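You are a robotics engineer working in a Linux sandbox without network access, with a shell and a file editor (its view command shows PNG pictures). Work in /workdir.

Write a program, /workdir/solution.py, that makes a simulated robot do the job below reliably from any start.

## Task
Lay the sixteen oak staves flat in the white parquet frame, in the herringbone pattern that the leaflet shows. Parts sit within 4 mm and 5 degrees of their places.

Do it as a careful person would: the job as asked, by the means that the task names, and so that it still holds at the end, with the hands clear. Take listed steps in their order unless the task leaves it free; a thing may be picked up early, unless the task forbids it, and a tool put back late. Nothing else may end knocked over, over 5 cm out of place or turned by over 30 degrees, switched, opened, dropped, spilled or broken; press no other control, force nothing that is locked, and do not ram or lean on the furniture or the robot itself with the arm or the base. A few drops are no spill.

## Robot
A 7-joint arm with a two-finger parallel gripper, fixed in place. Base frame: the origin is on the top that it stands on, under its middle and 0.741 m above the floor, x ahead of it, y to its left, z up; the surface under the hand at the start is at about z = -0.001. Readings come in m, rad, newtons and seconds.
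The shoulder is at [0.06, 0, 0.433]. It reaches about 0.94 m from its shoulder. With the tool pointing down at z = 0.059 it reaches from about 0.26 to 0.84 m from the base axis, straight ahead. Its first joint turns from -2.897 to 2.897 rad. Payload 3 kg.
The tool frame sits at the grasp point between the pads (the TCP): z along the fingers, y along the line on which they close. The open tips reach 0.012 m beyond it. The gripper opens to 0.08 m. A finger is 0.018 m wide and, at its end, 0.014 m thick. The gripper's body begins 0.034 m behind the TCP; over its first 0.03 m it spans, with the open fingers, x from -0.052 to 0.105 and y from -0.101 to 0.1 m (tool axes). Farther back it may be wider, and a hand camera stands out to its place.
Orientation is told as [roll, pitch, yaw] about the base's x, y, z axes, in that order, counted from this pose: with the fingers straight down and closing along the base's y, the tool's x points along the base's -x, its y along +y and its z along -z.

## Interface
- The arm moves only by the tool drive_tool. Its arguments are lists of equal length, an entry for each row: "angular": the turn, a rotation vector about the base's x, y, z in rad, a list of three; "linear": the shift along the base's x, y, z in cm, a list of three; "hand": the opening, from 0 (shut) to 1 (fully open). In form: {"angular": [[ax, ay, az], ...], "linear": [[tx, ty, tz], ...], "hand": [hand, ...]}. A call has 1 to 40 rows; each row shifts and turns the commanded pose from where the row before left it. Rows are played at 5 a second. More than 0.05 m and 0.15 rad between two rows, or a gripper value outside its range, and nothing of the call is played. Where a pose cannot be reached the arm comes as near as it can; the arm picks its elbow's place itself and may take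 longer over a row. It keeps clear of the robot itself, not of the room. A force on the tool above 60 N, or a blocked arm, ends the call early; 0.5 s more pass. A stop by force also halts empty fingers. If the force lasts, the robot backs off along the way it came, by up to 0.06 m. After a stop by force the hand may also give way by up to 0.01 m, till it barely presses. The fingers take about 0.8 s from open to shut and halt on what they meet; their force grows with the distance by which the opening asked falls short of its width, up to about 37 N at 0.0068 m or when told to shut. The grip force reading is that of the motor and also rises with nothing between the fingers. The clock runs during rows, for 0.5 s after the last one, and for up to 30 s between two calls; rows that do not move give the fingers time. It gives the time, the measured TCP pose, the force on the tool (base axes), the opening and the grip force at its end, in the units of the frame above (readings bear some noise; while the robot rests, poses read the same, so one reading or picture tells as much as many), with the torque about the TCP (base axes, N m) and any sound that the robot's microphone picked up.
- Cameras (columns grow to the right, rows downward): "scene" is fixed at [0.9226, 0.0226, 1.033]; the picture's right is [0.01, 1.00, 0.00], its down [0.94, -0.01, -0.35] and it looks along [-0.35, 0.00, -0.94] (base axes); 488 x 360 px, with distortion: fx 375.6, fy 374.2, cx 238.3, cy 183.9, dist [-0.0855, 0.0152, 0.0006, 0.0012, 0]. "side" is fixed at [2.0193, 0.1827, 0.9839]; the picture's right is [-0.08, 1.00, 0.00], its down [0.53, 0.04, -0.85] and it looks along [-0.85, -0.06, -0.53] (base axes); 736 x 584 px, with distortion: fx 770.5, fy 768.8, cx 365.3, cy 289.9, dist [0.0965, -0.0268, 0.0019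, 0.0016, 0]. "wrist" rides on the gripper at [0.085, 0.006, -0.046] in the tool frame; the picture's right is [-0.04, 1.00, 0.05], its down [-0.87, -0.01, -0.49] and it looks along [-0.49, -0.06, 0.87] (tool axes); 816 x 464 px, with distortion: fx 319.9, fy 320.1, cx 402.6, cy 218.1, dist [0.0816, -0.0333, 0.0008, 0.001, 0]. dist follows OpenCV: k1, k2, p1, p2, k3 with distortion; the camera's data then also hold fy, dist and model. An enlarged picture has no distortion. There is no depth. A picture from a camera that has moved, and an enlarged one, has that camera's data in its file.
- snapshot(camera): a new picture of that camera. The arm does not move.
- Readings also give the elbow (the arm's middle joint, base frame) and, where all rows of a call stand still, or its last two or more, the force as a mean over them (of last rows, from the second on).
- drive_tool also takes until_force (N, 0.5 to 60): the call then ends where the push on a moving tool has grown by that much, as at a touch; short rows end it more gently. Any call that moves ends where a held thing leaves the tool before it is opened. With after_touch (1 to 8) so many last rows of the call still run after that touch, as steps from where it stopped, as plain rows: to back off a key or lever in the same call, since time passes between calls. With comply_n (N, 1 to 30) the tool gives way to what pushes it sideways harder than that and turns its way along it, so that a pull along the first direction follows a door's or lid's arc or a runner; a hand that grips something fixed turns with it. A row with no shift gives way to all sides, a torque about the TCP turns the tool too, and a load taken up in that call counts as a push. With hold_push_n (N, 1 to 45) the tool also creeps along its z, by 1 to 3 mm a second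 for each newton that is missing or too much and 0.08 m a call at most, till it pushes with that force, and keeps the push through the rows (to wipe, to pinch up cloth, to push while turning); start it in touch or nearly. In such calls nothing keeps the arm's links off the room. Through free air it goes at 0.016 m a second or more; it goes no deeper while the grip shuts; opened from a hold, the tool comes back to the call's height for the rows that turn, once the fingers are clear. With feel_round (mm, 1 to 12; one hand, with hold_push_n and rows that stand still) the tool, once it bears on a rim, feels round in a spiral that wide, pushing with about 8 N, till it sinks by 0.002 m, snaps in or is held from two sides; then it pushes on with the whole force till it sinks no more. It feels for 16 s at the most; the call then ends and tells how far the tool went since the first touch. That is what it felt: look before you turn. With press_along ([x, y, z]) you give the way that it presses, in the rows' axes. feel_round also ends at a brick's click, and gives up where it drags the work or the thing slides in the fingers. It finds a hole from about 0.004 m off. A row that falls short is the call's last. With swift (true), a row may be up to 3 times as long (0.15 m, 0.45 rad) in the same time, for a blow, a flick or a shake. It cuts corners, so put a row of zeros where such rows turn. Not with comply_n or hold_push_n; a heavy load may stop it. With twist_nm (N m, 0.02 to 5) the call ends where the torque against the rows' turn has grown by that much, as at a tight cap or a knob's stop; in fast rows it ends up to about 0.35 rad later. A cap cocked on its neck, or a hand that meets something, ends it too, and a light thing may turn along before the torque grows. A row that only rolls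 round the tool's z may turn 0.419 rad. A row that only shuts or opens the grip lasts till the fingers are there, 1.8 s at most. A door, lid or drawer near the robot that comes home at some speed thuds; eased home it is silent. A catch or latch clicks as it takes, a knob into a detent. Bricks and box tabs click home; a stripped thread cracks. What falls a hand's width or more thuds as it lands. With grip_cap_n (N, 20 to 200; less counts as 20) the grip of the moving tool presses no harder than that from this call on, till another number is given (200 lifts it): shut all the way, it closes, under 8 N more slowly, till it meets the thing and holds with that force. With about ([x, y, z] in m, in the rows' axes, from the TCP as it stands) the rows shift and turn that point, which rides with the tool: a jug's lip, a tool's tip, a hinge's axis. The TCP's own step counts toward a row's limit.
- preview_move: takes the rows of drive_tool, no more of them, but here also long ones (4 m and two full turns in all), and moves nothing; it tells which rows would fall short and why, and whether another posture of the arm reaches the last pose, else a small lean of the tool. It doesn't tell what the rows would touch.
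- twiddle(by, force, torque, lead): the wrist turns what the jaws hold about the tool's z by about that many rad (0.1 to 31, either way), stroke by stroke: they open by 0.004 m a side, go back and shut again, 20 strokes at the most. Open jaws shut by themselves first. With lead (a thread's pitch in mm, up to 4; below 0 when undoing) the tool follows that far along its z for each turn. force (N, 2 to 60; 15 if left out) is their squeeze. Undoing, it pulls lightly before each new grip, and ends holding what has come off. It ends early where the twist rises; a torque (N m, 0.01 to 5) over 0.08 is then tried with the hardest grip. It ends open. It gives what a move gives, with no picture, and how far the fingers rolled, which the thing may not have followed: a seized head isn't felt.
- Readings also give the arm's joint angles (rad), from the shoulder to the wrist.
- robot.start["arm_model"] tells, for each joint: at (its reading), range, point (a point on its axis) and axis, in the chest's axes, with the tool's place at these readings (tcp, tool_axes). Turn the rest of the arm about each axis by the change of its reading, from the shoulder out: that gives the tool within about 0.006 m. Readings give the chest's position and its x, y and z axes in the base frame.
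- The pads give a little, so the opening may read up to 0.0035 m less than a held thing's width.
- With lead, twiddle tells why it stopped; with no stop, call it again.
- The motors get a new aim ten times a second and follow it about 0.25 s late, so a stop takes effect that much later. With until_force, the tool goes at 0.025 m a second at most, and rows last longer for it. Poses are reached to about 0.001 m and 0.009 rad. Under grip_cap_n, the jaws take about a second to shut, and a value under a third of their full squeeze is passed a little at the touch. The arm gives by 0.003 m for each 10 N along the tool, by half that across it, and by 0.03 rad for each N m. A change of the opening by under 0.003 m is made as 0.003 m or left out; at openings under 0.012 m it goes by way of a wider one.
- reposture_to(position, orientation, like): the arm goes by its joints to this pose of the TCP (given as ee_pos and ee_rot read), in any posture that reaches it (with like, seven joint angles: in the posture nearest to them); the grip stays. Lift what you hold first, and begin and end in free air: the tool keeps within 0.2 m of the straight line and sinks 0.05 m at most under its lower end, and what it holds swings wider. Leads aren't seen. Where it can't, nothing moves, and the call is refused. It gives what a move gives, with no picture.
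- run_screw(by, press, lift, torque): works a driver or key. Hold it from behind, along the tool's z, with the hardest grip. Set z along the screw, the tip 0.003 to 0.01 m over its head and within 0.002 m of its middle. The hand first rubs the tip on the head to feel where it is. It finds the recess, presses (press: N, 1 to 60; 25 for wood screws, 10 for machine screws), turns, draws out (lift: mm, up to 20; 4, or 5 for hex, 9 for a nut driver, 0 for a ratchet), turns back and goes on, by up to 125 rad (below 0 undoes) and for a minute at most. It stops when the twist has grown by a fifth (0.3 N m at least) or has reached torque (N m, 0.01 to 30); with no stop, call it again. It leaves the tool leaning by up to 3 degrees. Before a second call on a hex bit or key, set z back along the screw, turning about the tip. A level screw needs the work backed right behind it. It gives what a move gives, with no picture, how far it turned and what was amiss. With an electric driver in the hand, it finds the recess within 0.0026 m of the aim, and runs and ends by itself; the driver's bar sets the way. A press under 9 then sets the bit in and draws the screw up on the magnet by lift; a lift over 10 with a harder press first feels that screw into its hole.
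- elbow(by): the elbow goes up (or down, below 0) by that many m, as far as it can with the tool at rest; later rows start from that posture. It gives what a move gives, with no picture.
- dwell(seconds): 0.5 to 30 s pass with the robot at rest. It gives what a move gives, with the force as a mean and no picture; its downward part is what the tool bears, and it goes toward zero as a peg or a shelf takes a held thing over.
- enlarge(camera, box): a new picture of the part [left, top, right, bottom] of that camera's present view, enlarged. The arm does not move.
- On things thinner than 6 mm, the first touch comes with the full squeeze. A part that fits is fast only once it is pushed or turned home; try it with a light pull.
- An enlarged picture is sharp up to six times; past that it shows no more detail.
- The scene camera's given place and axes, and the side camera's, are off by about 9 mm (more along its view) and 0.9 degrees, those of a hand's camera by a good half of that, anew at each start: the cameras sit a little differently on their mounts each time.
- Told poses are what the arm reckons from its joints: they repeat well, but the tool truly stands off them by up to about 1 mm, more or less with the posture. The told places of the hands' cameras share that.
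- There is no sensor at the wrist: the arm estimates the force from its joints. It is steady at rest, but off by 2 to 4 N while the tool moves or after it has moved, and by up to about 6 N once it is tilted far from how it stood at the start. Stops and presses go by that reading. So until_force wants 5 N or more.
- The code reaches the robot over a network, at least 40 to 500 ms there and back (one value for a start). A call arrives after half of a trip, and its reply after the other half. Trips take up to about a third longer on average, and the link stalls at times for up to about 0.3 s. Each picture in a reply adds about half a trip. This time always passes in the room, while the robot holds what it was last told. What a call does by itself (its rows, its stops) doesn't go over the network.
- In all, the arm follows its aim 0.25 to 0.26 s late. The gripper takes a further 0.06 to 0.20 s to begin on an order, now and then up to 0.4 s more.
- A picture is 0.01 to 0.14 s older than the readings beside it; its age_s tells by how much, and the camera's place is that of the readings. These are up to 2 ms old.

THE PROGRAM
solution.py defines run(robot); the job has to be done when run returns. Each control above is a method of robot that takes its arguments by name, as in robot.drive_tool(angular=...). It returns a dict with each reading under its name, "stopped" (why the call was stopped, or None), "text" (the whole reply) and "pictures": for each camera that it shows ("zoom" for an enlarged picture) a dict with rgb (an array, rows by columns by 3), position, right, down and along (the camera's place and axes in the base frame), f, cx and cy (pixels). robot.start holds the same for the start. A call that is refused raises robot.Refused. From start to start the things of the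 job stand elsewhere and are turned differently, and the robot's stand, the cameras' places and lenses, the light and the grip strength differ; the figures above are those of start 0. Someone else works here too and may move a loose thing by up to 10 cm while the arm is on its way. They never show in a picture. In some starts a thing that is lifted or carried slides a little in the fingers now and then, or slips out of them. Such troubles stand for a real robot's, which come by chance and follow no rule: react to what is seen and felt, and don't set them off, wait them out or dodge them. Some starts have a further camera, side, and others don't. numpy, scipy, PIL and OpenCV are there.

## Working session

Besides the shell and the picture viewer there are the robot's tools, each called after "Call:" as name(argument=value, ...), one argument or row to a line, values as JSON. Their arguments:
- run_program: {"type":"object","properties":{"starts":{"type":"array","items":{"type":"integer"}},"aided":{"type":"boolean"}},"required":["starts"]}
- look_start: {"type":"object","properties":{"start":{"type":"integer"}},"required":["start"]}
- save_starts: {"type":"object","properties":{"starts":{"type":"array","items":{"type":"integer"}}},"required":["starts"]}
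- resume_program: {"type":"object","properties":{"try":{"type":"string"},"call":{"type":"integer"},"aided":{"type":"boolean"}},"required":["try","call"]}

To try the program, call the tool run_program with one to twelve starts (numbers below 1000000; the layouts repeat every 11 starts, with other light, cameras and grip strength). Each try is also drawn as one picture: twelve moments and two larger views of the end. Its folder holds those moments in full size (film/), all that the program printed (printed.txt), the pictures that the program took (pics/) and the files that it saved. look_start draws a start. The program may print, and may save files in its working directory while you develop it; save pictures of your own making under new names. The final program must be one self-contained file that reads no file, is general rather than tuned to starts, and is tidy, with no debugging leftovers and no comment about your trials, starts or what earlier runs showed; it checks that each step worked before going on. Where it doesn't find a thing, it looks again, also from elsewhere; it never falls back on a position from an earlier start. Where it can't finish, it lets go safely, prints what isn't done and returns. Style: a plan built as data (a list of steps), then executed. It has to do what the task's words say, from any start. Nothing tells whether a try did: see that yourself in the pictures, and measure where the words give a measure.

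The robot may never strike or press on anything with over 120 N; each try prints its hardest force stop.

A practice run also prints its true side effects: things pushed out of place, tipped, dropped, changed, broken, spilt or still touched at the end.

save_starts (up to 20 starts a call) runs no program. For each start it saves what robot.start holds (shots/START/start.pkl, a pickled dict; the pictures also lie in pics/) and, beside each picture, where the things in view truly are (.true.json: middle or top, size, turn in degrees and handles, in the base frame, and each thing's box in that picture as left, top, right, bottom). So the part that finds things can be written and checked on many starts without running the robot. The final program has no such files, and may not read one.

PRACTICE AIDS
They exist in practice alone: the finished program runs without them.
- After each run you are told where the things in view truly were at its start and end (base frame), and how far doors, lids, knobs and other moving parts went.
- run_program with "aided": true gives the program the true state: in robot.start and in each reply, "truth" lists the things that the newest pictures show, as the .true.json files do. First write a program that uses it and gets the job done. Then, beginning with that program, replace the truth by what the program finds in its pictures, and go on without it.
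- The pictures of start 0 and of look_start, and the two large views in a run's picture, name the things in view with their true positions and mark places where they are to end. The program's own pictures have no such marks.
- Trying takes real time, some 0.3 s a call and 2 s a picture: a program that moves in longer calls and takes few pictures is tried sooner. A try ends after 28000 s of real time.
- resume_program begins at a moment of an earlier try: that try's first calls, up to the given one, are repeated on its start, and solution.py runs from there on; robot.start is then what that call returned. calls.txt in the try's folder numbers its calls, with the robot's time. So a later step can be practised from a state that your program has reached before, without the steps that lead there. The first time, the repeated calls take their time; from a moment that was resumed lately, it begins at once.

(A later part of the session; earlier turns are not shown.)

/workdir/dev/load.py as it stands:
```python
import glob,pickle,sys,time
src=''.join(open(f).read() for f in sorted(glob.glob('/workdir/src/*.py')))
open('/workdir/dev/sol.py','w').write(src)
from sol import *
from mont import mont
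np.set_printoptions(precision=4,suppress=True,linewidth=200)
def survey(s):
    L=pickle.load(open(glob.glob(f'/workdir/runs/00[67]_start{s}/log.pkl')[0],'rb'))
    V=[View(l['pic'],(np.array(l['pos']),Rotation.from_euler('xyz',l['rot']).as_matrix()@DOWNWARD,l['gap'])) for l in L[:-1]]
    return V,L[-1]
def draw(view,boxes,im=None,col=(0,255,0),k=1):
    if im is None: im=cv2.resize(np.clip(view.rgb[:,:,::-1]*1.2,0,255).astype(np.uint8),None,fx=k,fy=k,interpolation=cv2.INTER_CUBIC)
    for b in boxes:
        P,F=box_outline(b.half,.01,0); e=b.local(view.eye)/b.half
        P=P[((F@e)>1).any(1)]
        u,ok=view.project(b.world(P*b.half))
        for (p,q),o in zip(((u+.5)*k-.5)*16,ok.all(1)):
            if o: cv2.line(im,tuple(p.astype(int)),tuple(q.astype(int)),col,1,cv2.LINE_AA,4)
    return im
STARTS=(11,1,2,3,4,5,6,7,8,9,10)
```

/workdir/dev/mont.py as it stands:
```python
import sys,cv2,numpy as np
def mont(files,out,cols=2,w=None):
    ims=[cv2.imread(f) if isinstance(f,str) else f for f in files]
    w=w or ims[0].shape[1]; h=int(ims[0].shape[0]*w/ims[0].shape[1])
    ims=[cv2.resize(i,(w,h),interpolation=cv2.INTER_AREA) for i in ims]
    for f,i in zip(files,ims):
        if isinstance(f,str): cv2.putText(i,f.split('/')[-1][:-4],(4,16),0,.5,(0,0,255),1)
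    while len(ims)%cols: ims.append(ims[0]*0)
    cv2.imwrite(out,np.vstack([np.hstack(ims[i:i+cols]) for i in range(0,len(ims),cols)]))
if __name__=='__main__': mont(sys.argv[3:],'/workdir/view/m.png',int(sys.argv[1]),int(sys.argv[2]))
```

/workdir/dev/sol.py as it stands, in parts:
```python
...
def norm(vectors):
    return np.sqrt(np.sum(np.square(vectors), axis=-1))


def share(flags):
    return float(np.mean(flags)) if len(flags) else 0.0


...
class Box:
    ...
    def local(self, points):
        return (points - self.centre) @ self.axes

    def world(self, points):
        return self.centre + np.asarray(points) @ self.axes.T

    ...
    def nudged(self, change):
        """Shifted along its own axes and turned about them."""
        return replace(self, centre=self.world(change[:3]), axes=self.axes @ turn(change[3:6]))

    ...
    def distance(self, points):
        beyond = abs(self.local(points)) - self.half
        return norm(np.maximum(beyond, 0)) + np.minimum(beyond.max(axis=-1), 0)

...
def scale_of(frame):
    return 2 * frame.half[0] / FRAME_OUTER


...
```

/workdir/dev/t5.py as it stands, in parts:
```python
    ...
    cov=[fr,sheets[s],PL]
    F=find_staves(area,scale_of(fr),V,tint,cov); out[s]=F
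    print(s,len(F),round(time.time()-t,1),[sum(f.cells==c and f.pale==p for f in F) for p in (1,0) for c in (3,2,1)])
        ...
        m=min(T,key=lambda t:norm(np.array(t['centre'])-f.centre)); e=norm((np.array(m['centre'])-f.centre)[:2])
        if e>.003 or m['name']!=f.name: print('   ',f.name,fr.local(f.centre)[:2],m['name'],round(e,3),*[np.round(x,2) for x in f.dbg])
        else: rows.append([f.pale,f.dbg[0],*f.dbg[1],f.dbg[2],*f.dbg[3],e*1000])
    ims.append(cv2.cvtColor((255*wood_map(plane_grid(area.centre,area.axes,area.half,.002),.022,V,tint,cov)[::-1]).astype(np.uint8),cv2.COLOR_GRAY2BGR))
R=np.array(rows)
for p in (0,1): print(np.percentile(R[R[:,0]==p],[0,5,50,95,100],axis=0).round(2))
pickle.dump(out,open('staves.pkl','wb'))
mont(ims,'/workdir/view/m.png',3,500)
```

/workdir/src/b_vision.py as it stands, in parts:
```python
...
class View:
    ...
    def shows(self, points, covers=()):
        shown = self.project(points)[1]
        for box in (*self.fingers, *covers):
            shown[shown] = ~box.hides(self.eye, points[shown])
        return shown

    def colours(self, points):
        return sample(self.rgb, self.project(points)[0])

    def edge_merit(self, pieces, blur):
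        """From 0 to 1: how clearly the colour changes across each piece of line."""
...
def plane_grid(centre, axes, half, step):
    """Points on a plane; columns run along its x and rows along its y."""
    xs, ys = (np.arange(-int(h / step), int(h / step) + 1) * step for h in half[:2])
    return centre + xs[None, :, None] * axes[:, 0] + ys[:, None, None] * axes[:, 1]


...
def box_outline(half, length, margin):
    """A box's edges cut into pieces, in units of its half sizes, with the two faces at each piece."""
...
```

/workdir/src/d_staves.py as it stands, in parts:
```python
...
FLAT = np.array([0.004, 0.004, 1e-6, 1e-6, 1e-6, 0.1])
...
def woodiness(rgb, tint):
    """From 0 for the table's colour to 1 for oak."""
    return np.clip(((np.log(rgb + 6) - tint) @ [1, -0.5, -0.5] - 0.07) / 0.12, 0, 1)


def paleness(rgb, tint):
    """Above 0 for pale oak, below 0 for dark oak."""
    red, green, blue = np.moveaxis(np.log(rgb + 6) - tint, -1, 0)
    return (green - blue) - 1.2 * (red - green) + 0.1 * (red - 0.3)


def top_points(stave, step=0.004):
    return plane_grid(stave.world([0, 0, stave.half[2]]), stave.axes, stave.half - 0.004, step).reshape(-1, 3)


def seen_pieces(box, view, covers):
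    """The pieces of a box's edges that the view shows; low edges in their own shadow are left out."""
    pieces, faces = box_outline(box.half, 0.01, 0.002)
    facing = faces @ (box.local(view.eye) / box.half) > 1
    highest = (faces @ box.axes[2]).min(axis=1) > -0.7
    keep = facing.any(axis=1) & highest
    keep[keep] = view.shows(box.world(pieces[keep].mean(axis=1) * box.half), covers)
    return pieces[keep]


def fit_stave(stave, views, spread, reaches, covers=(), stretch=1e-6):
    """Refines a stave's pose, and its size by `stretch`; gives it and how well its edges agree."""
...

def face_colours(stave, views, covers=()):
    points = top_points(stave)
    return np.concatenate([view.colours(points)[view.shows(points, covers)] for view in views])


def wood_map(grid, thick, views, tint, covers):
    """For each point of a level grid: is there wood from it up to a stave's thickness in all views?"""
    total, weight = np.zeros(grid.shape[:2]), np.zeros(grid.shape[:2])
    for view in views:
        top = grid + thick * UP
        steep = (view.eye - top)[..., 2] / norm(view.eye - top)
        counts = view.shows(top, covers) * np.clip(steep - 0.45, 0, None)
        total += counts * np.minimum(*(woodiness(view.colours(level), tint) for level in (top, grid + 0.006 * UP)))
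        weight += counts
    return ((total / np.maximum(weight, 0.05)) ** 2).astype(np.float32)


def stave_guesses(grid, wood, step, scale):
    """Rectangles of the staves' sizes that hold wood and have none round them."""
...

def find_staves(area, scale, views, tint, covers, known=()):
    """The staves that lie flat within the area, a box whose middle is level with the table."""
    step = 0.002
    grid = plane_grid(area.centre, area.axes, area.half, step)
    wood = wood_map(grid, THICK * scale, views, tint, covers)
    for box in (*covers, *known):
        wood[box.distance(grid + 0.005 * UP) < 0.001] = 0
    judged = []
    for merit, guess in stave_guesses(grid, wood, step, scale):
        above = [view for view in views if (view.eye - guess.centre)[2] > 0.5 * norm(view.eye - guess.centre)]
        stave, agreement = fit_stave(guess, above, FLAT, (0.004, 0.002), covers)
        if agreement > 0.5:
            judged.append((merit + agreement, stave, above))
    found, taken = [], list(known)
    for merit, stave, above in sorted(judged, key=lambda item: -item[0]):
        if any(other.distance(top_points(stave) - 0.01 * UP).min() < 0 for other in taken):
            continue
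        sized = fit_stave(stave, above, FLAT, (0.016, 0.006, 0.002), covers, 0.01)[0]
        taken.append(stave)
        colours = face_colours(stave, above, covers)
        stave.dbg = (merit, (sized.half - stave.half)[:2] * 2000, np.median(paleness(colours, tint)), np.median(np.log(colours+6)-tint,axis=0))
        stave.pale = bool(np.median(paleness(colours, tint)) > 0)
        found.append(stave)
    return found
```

View /workdir/view/m.png

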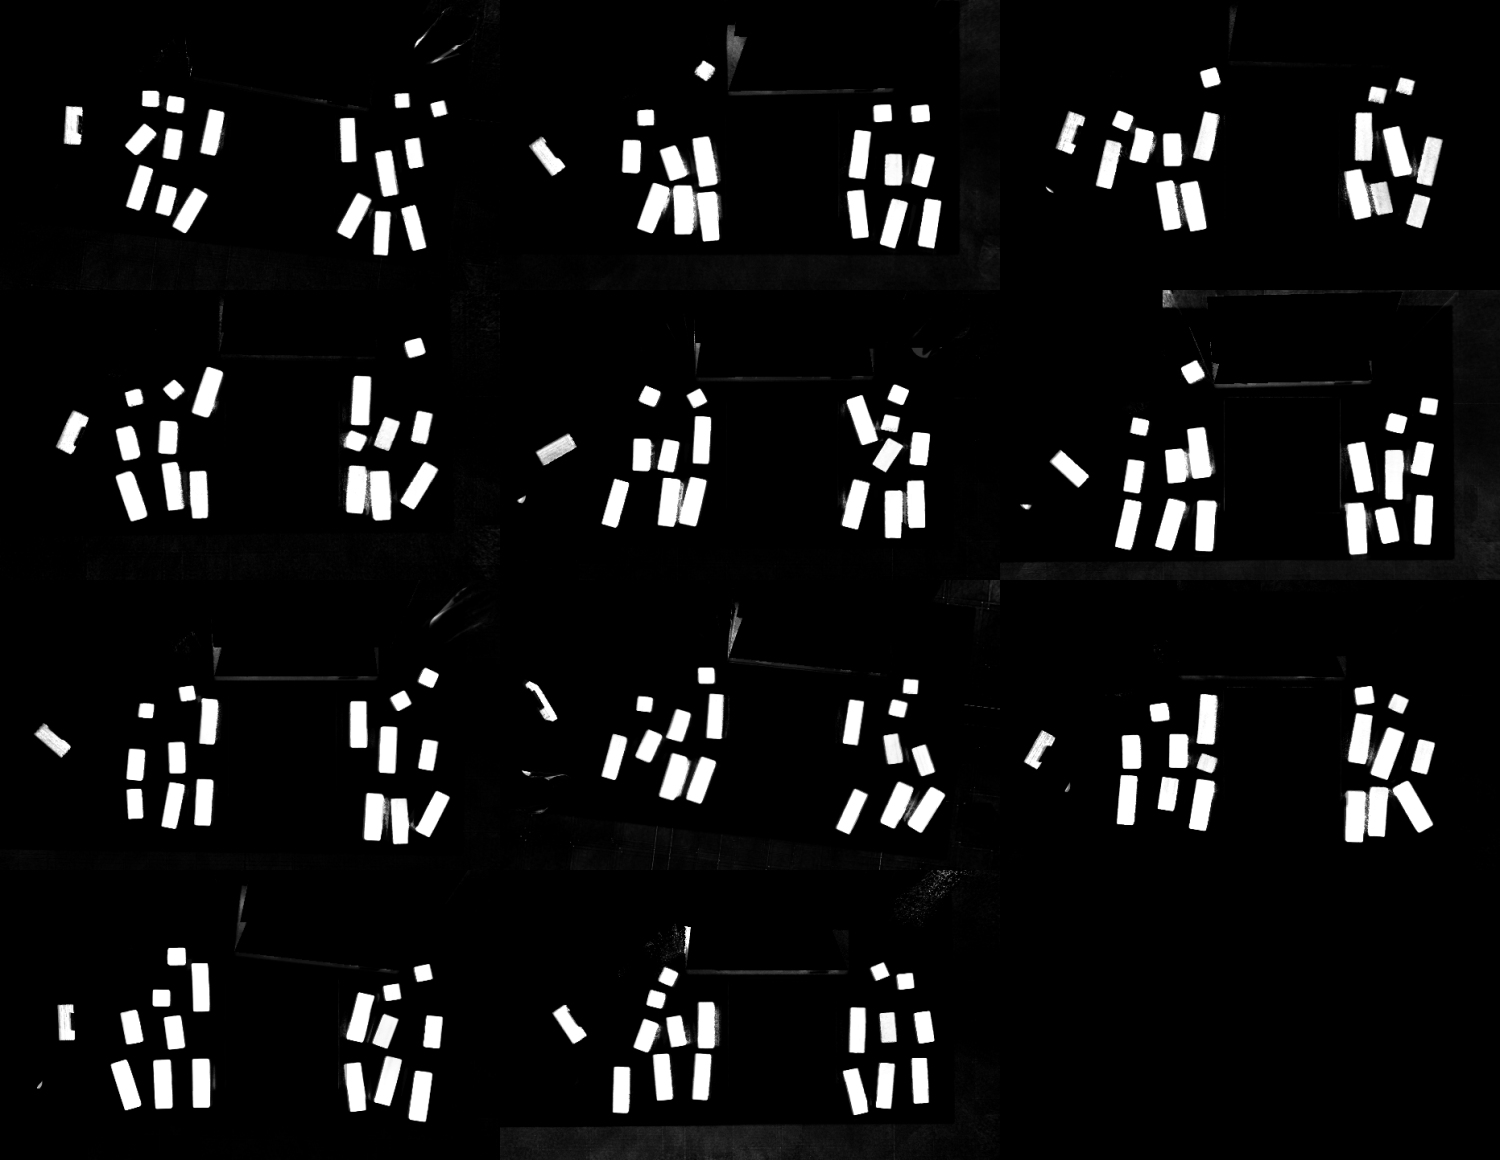

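```bash
cd /workdir && python3 - <<'EOF'
p='/workdir/src/d_staves.py'; s=open(p).read()
s=s.replace("""        total += counts * np.minimum(*(woodiness(view.colours(level), tint) for level in (top, grid + 0.006 * UP)))
        weight += counts
    return ((total / np.maximum(weight, 0.05)) ** 2).astype(np.float32)
""","""        wood = np.minimum(*(woodiness(view.colours(level), tint) for level in (top, grid + 0.006 * UP)))
        doubt += counts * (1 - wood) ** 2
        weight += counts
    return (np.exp(-6 * doubt / np.maximum(weight, 1e-6)) * (weight > 0.02)).astype(np.float32)
""").replace("total, weight = np.zeros","doubt, weight = np.zeros")
a=s.index("def find_staves")
s=s[:a]+'''def weakest_side(stave, views, covers):
    """How clearly the least clear of the four top edges shows."""
    pieces, faces = box_outline(stave.half, 0.007, 0.004)
    sides = faces.sum(axis=1)
    pieces = stave.world(pieces * stave.half)
    merits = np.array([view.edge_merit(pieces, 1) for view in views])
    shown = np.array([view.shows(pieces.mean(axis=1), covers) for view in views])
    counted = [shown & (sides == side).all(axis=1) for side in ([1, 0, 1], [-1, 0, 1], [0, 1, 1], [0, -1, 1])]
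    return min(share(merits[chosen]) for chosen in counted)


def find_staves(area, scale, views, tint, covers, known=()):
    """What may be staves lying flat within the area, a level box on the table, with merits, best first."""
    step = 0.002
    grid = plane_grid(area.centre, area.axes, area.half, step)
    wood = wood_map(grid, THICK * scale, views, tint, covers)
    for box in (*covers, *known):
        wood[box.distance(grid + 0.005 * UP) < 0.001] = 0
    judged = []
    for merit, guess in stave_guesses(grid, wood, step, scale):
        above = [view for view in views if view.steepness(guess.centre) > 0.45]
        stave, agreement = fit_stave(guess, above, FLAT, (0.004, 0.002), (*covers, *known))
        if agreement > 0.4 and len(face_colours(stave, above, covers)):
            stave.pale = bool(np.median(paleness(face_colours(stave, above, covers), tint)) > 0)
            judged.append(((merit + agreement + weakest_side(stave, above, covers)) / 3, stave))
    found = []
    for merit, stave in sorted(judged, key=lambda item: -item[0] - 0.03 * item[1].cells):
        if not any(overlap(stave, other) for other in (*known, *(other for _, other in found))):
            found.append((merit, stave))
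    return found


'''
s=s.replace("""        steep = (view.eye - top)[..., 2] / norm(view.eye - top)
        counts = view.shows(top, covers) * np.clip(steep - 0.45, 0, None)""","""        counts = view.shows(top, covers) * np.clip(view.steepness(top) - 0.45, 0, None)""")
s=s.replace('''def seen_pieces(''','''def overlap(stave, other):
    return other.distance(top_points(stave) - stave.half[2] * stave.axes[:, 2]).min() < 0


def seen_pieces(''')
open(p,'w').write(s)
p='/workdir/src/b_vision.py'; s=open(p).read()
s=s.replace('''    def colours(self''','''    def steepness(self, points):
        return (self.eye - points)[..., 2] / norm(self.eye - points)

    def colours(self''')
open(p,'w').write(s)
p='/workdir/dev/t5.py'; s=open(p).read()
s=s.replace("F=find_staves(area,scale_of(fr),V,tint,cov); out[s]=F","""FF=find_staves(area,scale_of(fr),V if len(sys.argv)<2 else [V[int(i)] for i in sys.argv[1]],tint,cov); F=[f for m,f in FF]; out[s]=[f for m,f in FF if m>.7]
    for m,f in FF:
        c=face_colours(f,[v for v in V if v.steepness(f.centre)>.45],cov); f.dbg=(m,[0,0],np.median(paleness(c,tint)),np.median(np.log(c+6)-tint,axis=0))""")
s=s.replace("if e>.003 or m['name']!=f.name: print('   ',f.name,fr.local(f.centre)[:2],m['name'],round(e,3),*[np.round(x,2) for x in f.dbg])","if (e>.004 or m['name']!=f.name) and not (f.name=='long dark stave' and e>.05 and f.dbg[0]>.8): print('   ',f.name,fr.local(f.centre)[:2].round(2),round(e,3),round(f.dbg[0],2))")
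s=s.replace("    ims.append","    0 and ims.append").replace("mont(ims","0 and mont(ims").replace("pickle.dump(out","len(sys.argv)<2 and pickle.dump(out")
open(p,'w').write(s)
EOF
cd dev; python3 t5.py & python3 t5.py 13 > /tmp/o2; wait; echo ====; cat /tmp/o2
```

```text
11 17 9.8 [4, 2, 2, 4, 3, 2]
    short dark stave [-0.52  0.11] 0.174 0.44
1 17 10.6 [4, 2, 2, 4, 3, 2]
    long pale stave [-0.18 -0.13] 0.005 0.59
    short dark stave [-0.58  0.01] 0.202 0.46
2 18 9.7 [4, 2, 2, 4, 2, 4]
    square dark stave [-0.54  0.05] 0.116 0.48
    square dark stave [-0.51  0.11] 0.115 0.45
3 17 10.5 [4, 2, 2, 5, 2, 2]
    long dark stave [-0.52  0.05] 0.138 0.45
4 17 9.5 [4, 2, 2, 5, 2, 2]
    long dark stave [-0.56  0.01] 0.2 0.49
5 17 9.6 [4, 2, 2, 4, 3, 2]
    short dark stave [-0.52 -0.04] 0.151 0.49
6 17 7.7 [4, 2, 2, 5, 2, 2]
    long dark stave [-0.57  0.01] 0.209 0.53
7 17 8.9 [4, 2, 2, 5, 2, 2]
    long dark stave [-0.6   0.11] 0.228 0.38
8 17 8.6 [4, 2, 2, 4, 3, 2]
    short dark stave [-0.61 -0.02] 0.23 0.42
9 17 8.7 [4, 2, 2, 4, 3, 2]
    short dark stave [-0.54  0.03] 0.162 0.43
10 18 8.3 [4, 2, 2, 5, 3, 2]
    long dark stave [-0.53  0.02] 0.188 0.53
    short dark stave [-0.24  0.24] 0.099 0.25
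[[  0.     0.82   0.     0.    -0.48  -1.48  -1.89  -2.07   0.13]
 [  0.     0.85   0.     0.    -0.27  -0.48  -0.77  -0.97   0.27]
 [  0.     0.92   0.     0.    -0.16  -0.2   -0.44  -0.62   1.14]
 [  0.     0.95   0.     0.    -0.07   0.19  -0.04  -0.24  84.66]
 [  0.     0.96   0.     0.    -0.05   0.25   0.06  -0.05 117.  ]]
[[ 1.    0.75  0.    0.    0.02 -0.37 -0.72 -1.45  0.18]
 [ 1.    0.86  0.    0.    0.04  0.36  0.11 -0.3   0.35]
 [ 1.    0.9   0.    0.    0.15  0.63  0.4   0.06  0.92]
 [ 1.    0.94  0.    0.    0.29  0.81  0.66  0.35  2.2 ]
 [ 1.    0.97  0.    0.    0.32  0.9   0.75  0.46  2.43]]
====
11 17 5.2 [4, 2, 2, 5, 2, 2]
    long dark stave [-0.52  0.1 ] 0.174 0.42
1 17 5.7 [4, 2, 2, 4, 3, 2]
    short dark stave [-0.58  0.01] 0.203 0.48
2 17 5.3 [4, 2, 2, 5, 2, 2]
    long dark stave [-0.53  0.08] 0.126 0.42
3 17 5.4 [4, 2, 2, 4, 3, 2]
    long dark stave [ 0.18 -0.09] 0.004 0.61
    short dark stave [-0.52  0.07] 0.14 0.47
    square pale stave [0.33 0.26] 0.007 0.49
4 17 4.8 [4, 2, 2, 5, 2, 2]
    long dark stave [-0.57  0.01] 0.201 0.5
5 17 5.0 [4, 2, 2, 4, 3, 2]
    short dark stave [-0.52 -0.04] 0.153 0.54
6 17 4.5 [4, 2, 2, 4, 3, 2]
    short dark stave [-0.57  0.  ] 0.208 0.46
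7 19 5.1 [4, 2, 2, 4, 4, 3]
    long pale stave [ 0.28 -0.15] 0.005 0.66
    short dark stave [-0.59  0.09] 0.209 0.42
    short dark stave [-0.11  0.28] 0.13 0.3
    square dark stave [-0.62  0.14] 0.264 0.29
8 17 5.0 [4, 2, 2, 4, 3, 2]
    short dark stave [-0.61 -0.02] 0.231 0.51
9 17 4.4 [4, 2, 2, 4, 3, 2]
    short dark stave [-0.54  0.03] 0.162 0.52
10 18 4.9 [4, 2, 2, 5, 2, 3]
    long dark stave [-0.53  0.03] 0.195 0.43
    square dark stave [-0.24  0.25] 0.111 0.29
[[  0.     0.83   0.     0.    -0.49  -1.49  -1.91  -2.06   0.07]
 [  0.     0.88   0.     0.    -0.26  -0.49  -0.77  -0.97   0.36]
 [  0.     0.94   0.     0.    -0.16  -0.2   -0.44  -0.62   1.08]
 [  0.     0.98   0.     0.    -0.07   0.19  -0.04  -0.24  84.54]
 [  0.     0.99   0.     0.    -0.05   0.25   0.07  -0.05 116.97]]
[[ 1.    0.62  0.    0.    0.02 -0.37 -0.71 -1.44  0.11]
 [ 1.    0.83  0.    0.    0.04  0.35  0.1  -0.3   0.24]
 [ 1.    0.9   0.    0.    0.15  0.63  0.4   0.05  0.87]
 [ 1.    0.94  0.    0.    0.29  0.81  0.66  0.35  1.86]
 [ 1.    0.97  0.    0.    0.32  0.9   0.75  0.47  3.71]]
```

```bash
cd /workdir && ls src && python3 - <<'EOF'
p='/workdir/src/d_staves.py'; s=open(p).read()
s=s.replace("+ 0.1 * (red - 0.3)","+ 0.25 * (red - 0.3)")
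s=s.replace('''def face_colours(''','''def search_pose(stave, views, spread, covers=(), count=300):
    """Tries many poses round the given one, ever closer together, and keeps the best outline."""
    chance = np.random.default_rng(0)
    chosen = [(view, seen_pieces(stave, view, covers) * stave.half) for view in views]
    chosen = sorted((item for item in chosen if len(item[1])), key=lambda item: -len(item[1]))[:4]
    best = np.zeros((1, 6))
    for shrink, blur in ((1, 4), (0.4, 2), (0.2, 2), (0.1, 1)):
        changes = best[np.arange(count) % len(best)] + chance.normal(size=(count, 6)) * spread * shrink
        changes = np.vstack([np.zeros(6), best, changes])
        turns = Rotation.from_rotvec(changes[:, 3:]).as_matrix()
        merit = np.zeros(len(changes))
        for view, pieces in chosen:
            tried = stave.world(np.einsum("nij,pej->npei", turns, pieces) + changes[:, None, None, :3])
            near = norm(view.eye - stave.centre) < 0.22
            merit += view.edge_merit(tried, blur if near else max(1, blur // 2)).sum(axis=1)
        merit *= 1 - 0.01 * norm(changes / spread)
        best = changes[np.argsort(-merit)[:count // 25]]
    return stave.nudged(best[0]) if chosen else stave


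def with_grain(stave, view):
    """A square stave with its x along the grain that its top shows."""
    grid = plane_grid(stave.world([0, 0, stave.half[2]]), stave.axes, stave.half - 0.003, 0.0005)
    light = np.log(view.colours(grid).mean(axis=2) + 6)

    def stripes(image):
        thirds = np.array([part.mean(axis=1) for part in np.array_split(image, 3, axis=1)])
        first, second, third = thirds - ndimage.gaussian_filter1d(thirds, 6, axis=1, mode="nearest")
        return (first * second + second * third + first * third)[3:-3].mean()

    stave.dbg = stripes(light), stripes(light.T)
    return stave if stripes(light) >= stripes(light.T) else stave.nudged([0, 0, 0, 0, 0, np.pi / 2])


def face_colours(''')
s=s.replace("""        stave, agreement = fit_stave(guess, above, FLAT, (0.004, 0.002), (*covers, *known))
""","""        stave = search_pose(guess, above, FLAT, (*covers, *known), 100)
        stave, agreement = fit_stave(stave, above, FLAT, (0.002, 0.002), (*covers, *known))
""")
open(p,'w').write(s)
EOF
cat > dev/t6.py <<'EOF'
from load import *
d=pickle.load(open('/workdir/shots/0/start.pkl','rb')); m=d['arm_model']
print({k:np.round(v,3) for k,v in m.items() if k in('point','axis','tcp')}, d['elbow'])
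ims=[cv2.resize(pickle.load(open(f'/workdir/shots/{s}/start.pkl','rb'))['pictures']['side']['rgb'][100:420,330:736,::-1],None,fx=1,fy=1) for s in range(20) if 'side' in pickle.load(open(f'/workdir/shots/{s}/start.pkl','rb'))['pictures']]
mont(ims[:9],'/workdir/view/m.png',3,480)
EOF
cd dev; python3 t5.py | grep -v "^[0-9]" | grep -v "dark stave \[-0.[56]" & python3 t5.py 13 | grep -v "^[0-9]" | grep -v "dark stave \[-0.[56]" > /tmp/o2; wait; echo ====; cat /tmp/o2; python3 t6.py
```

```text
a_geometry.py
b_vision.py
c_leaflet.py
d_staves.py
    square dark stave [-0.12  0.29] 0.089 0.23
    square dark stave [-0.28  0.4 ] 0.202 0.29
    short dark stave [-0.11  0.28] 0.133 0.23
    square dark stave [-0.23  0.26] 0.122 0.37
[[  0.     0.82   0.     0.    -0.76  -1.48  -1.89  -2.07   0.15]
 [  0.     0.85   0.     0.    -0.36  -0.48  -0.77  -0.97   0.28]
 [  0.     0.92   0.     0.    -0.23  -0.2   -0.44  -0.62   1.14]
 [  0.     0.95   0.     0.    -0.1    0.19  -0.04  -0.24  84.67]
 [  0.     0.96   0.     0.    -0.07   0.25   0.06  -0.05 117.  ]]
[[ 1.    0.75  0.    0.    0.01 -0.37 -0.72 -1.45  0.19]
 [ 1.    0.86  0.    0.    0.06  0.36  0.11 -0.29  0.32]
 [ 1.    0.9   0.    0.    0.21  0.63  0.4   0.05  0.9 ]
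 [ 1.    0.94  0.    0.    0.34  0.81  0.66  0.35  2.15]
 [ 1.    0.97  0.    0.    0.4   0.9   0.75  0.46  2.43]]
====
    short dark stave [-0.12  0.27] 0.076 0.24
    square pale stave [0.33 0.27] 0.005 0.43
    short dark stave [-0.11  0.28] 0.129 0.32
    short dark stave [-0.25  0.24] 0.097 0.28
[[  0.     0.82   0.     0.    -0.75  -1.48  -1.91  -2.06   0.07]
 [  0.     0.87   0.     0.    -0.35  -0.48  -0.77  -0.96   0.33]
 [  0.     0.94   0.     0.    -0.23  -0.2   -0.44  -0.62   1.06]
 [  0.     0.98   0.     0.    -0.11   0.19  -0.04  -0.24  84.51]
 [  0.     0.99   0.     0.    -0.07   0.25   0.07  -0.05 116.97]]
[[ 1.    0.76  0.    0.    0.01 -0.37 -0.71 -1.44  0.11]
 [ 1.    0.84  0.    0.    0.06  0.36  0.11 -0.3   0.26]
 [ 1.    0.89  0.    0.    0.21  0.63  0.4   0.06  0.85]
 [ 1.    0.94  0.    0.    0.34  0.81  0.66  0.35  1.87]
 [ 1.    0.97  0.    0.    0.39  0.9   0.75  0.47  2.19]]
{'point': array([[ 0.06 ,  0.   ,  0.   ],
       [ 0.06 ,  0.   ,  0.   ],
       [-0.002, -0.024,  0.309],
       [ 0.073, -0.059,  0.321],
       [ 0.37 , -0.148,  0.08 ],
       [ 0.37 , -0.148,  0.08 ],
       [ 0.455, -0.168, -0.027]]), 'axis': array([[ 0.   ,  0.   ,  1.   ],
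       [-0.369,  0.929,  0.   ],
       [-0.194, -0.077,  0.978],
       [ 0.395,  0.906,  0.15 ],
       [ 0.629, -0.148, -0.763],
       [ 0.228,  0.974, -0.   ],
       [-0.   , -0.   , -1.   ]]), 'tcp': array([ 0.455, -0.168, -0.127])} [0.0729, -0.0589, 0.7538]
```

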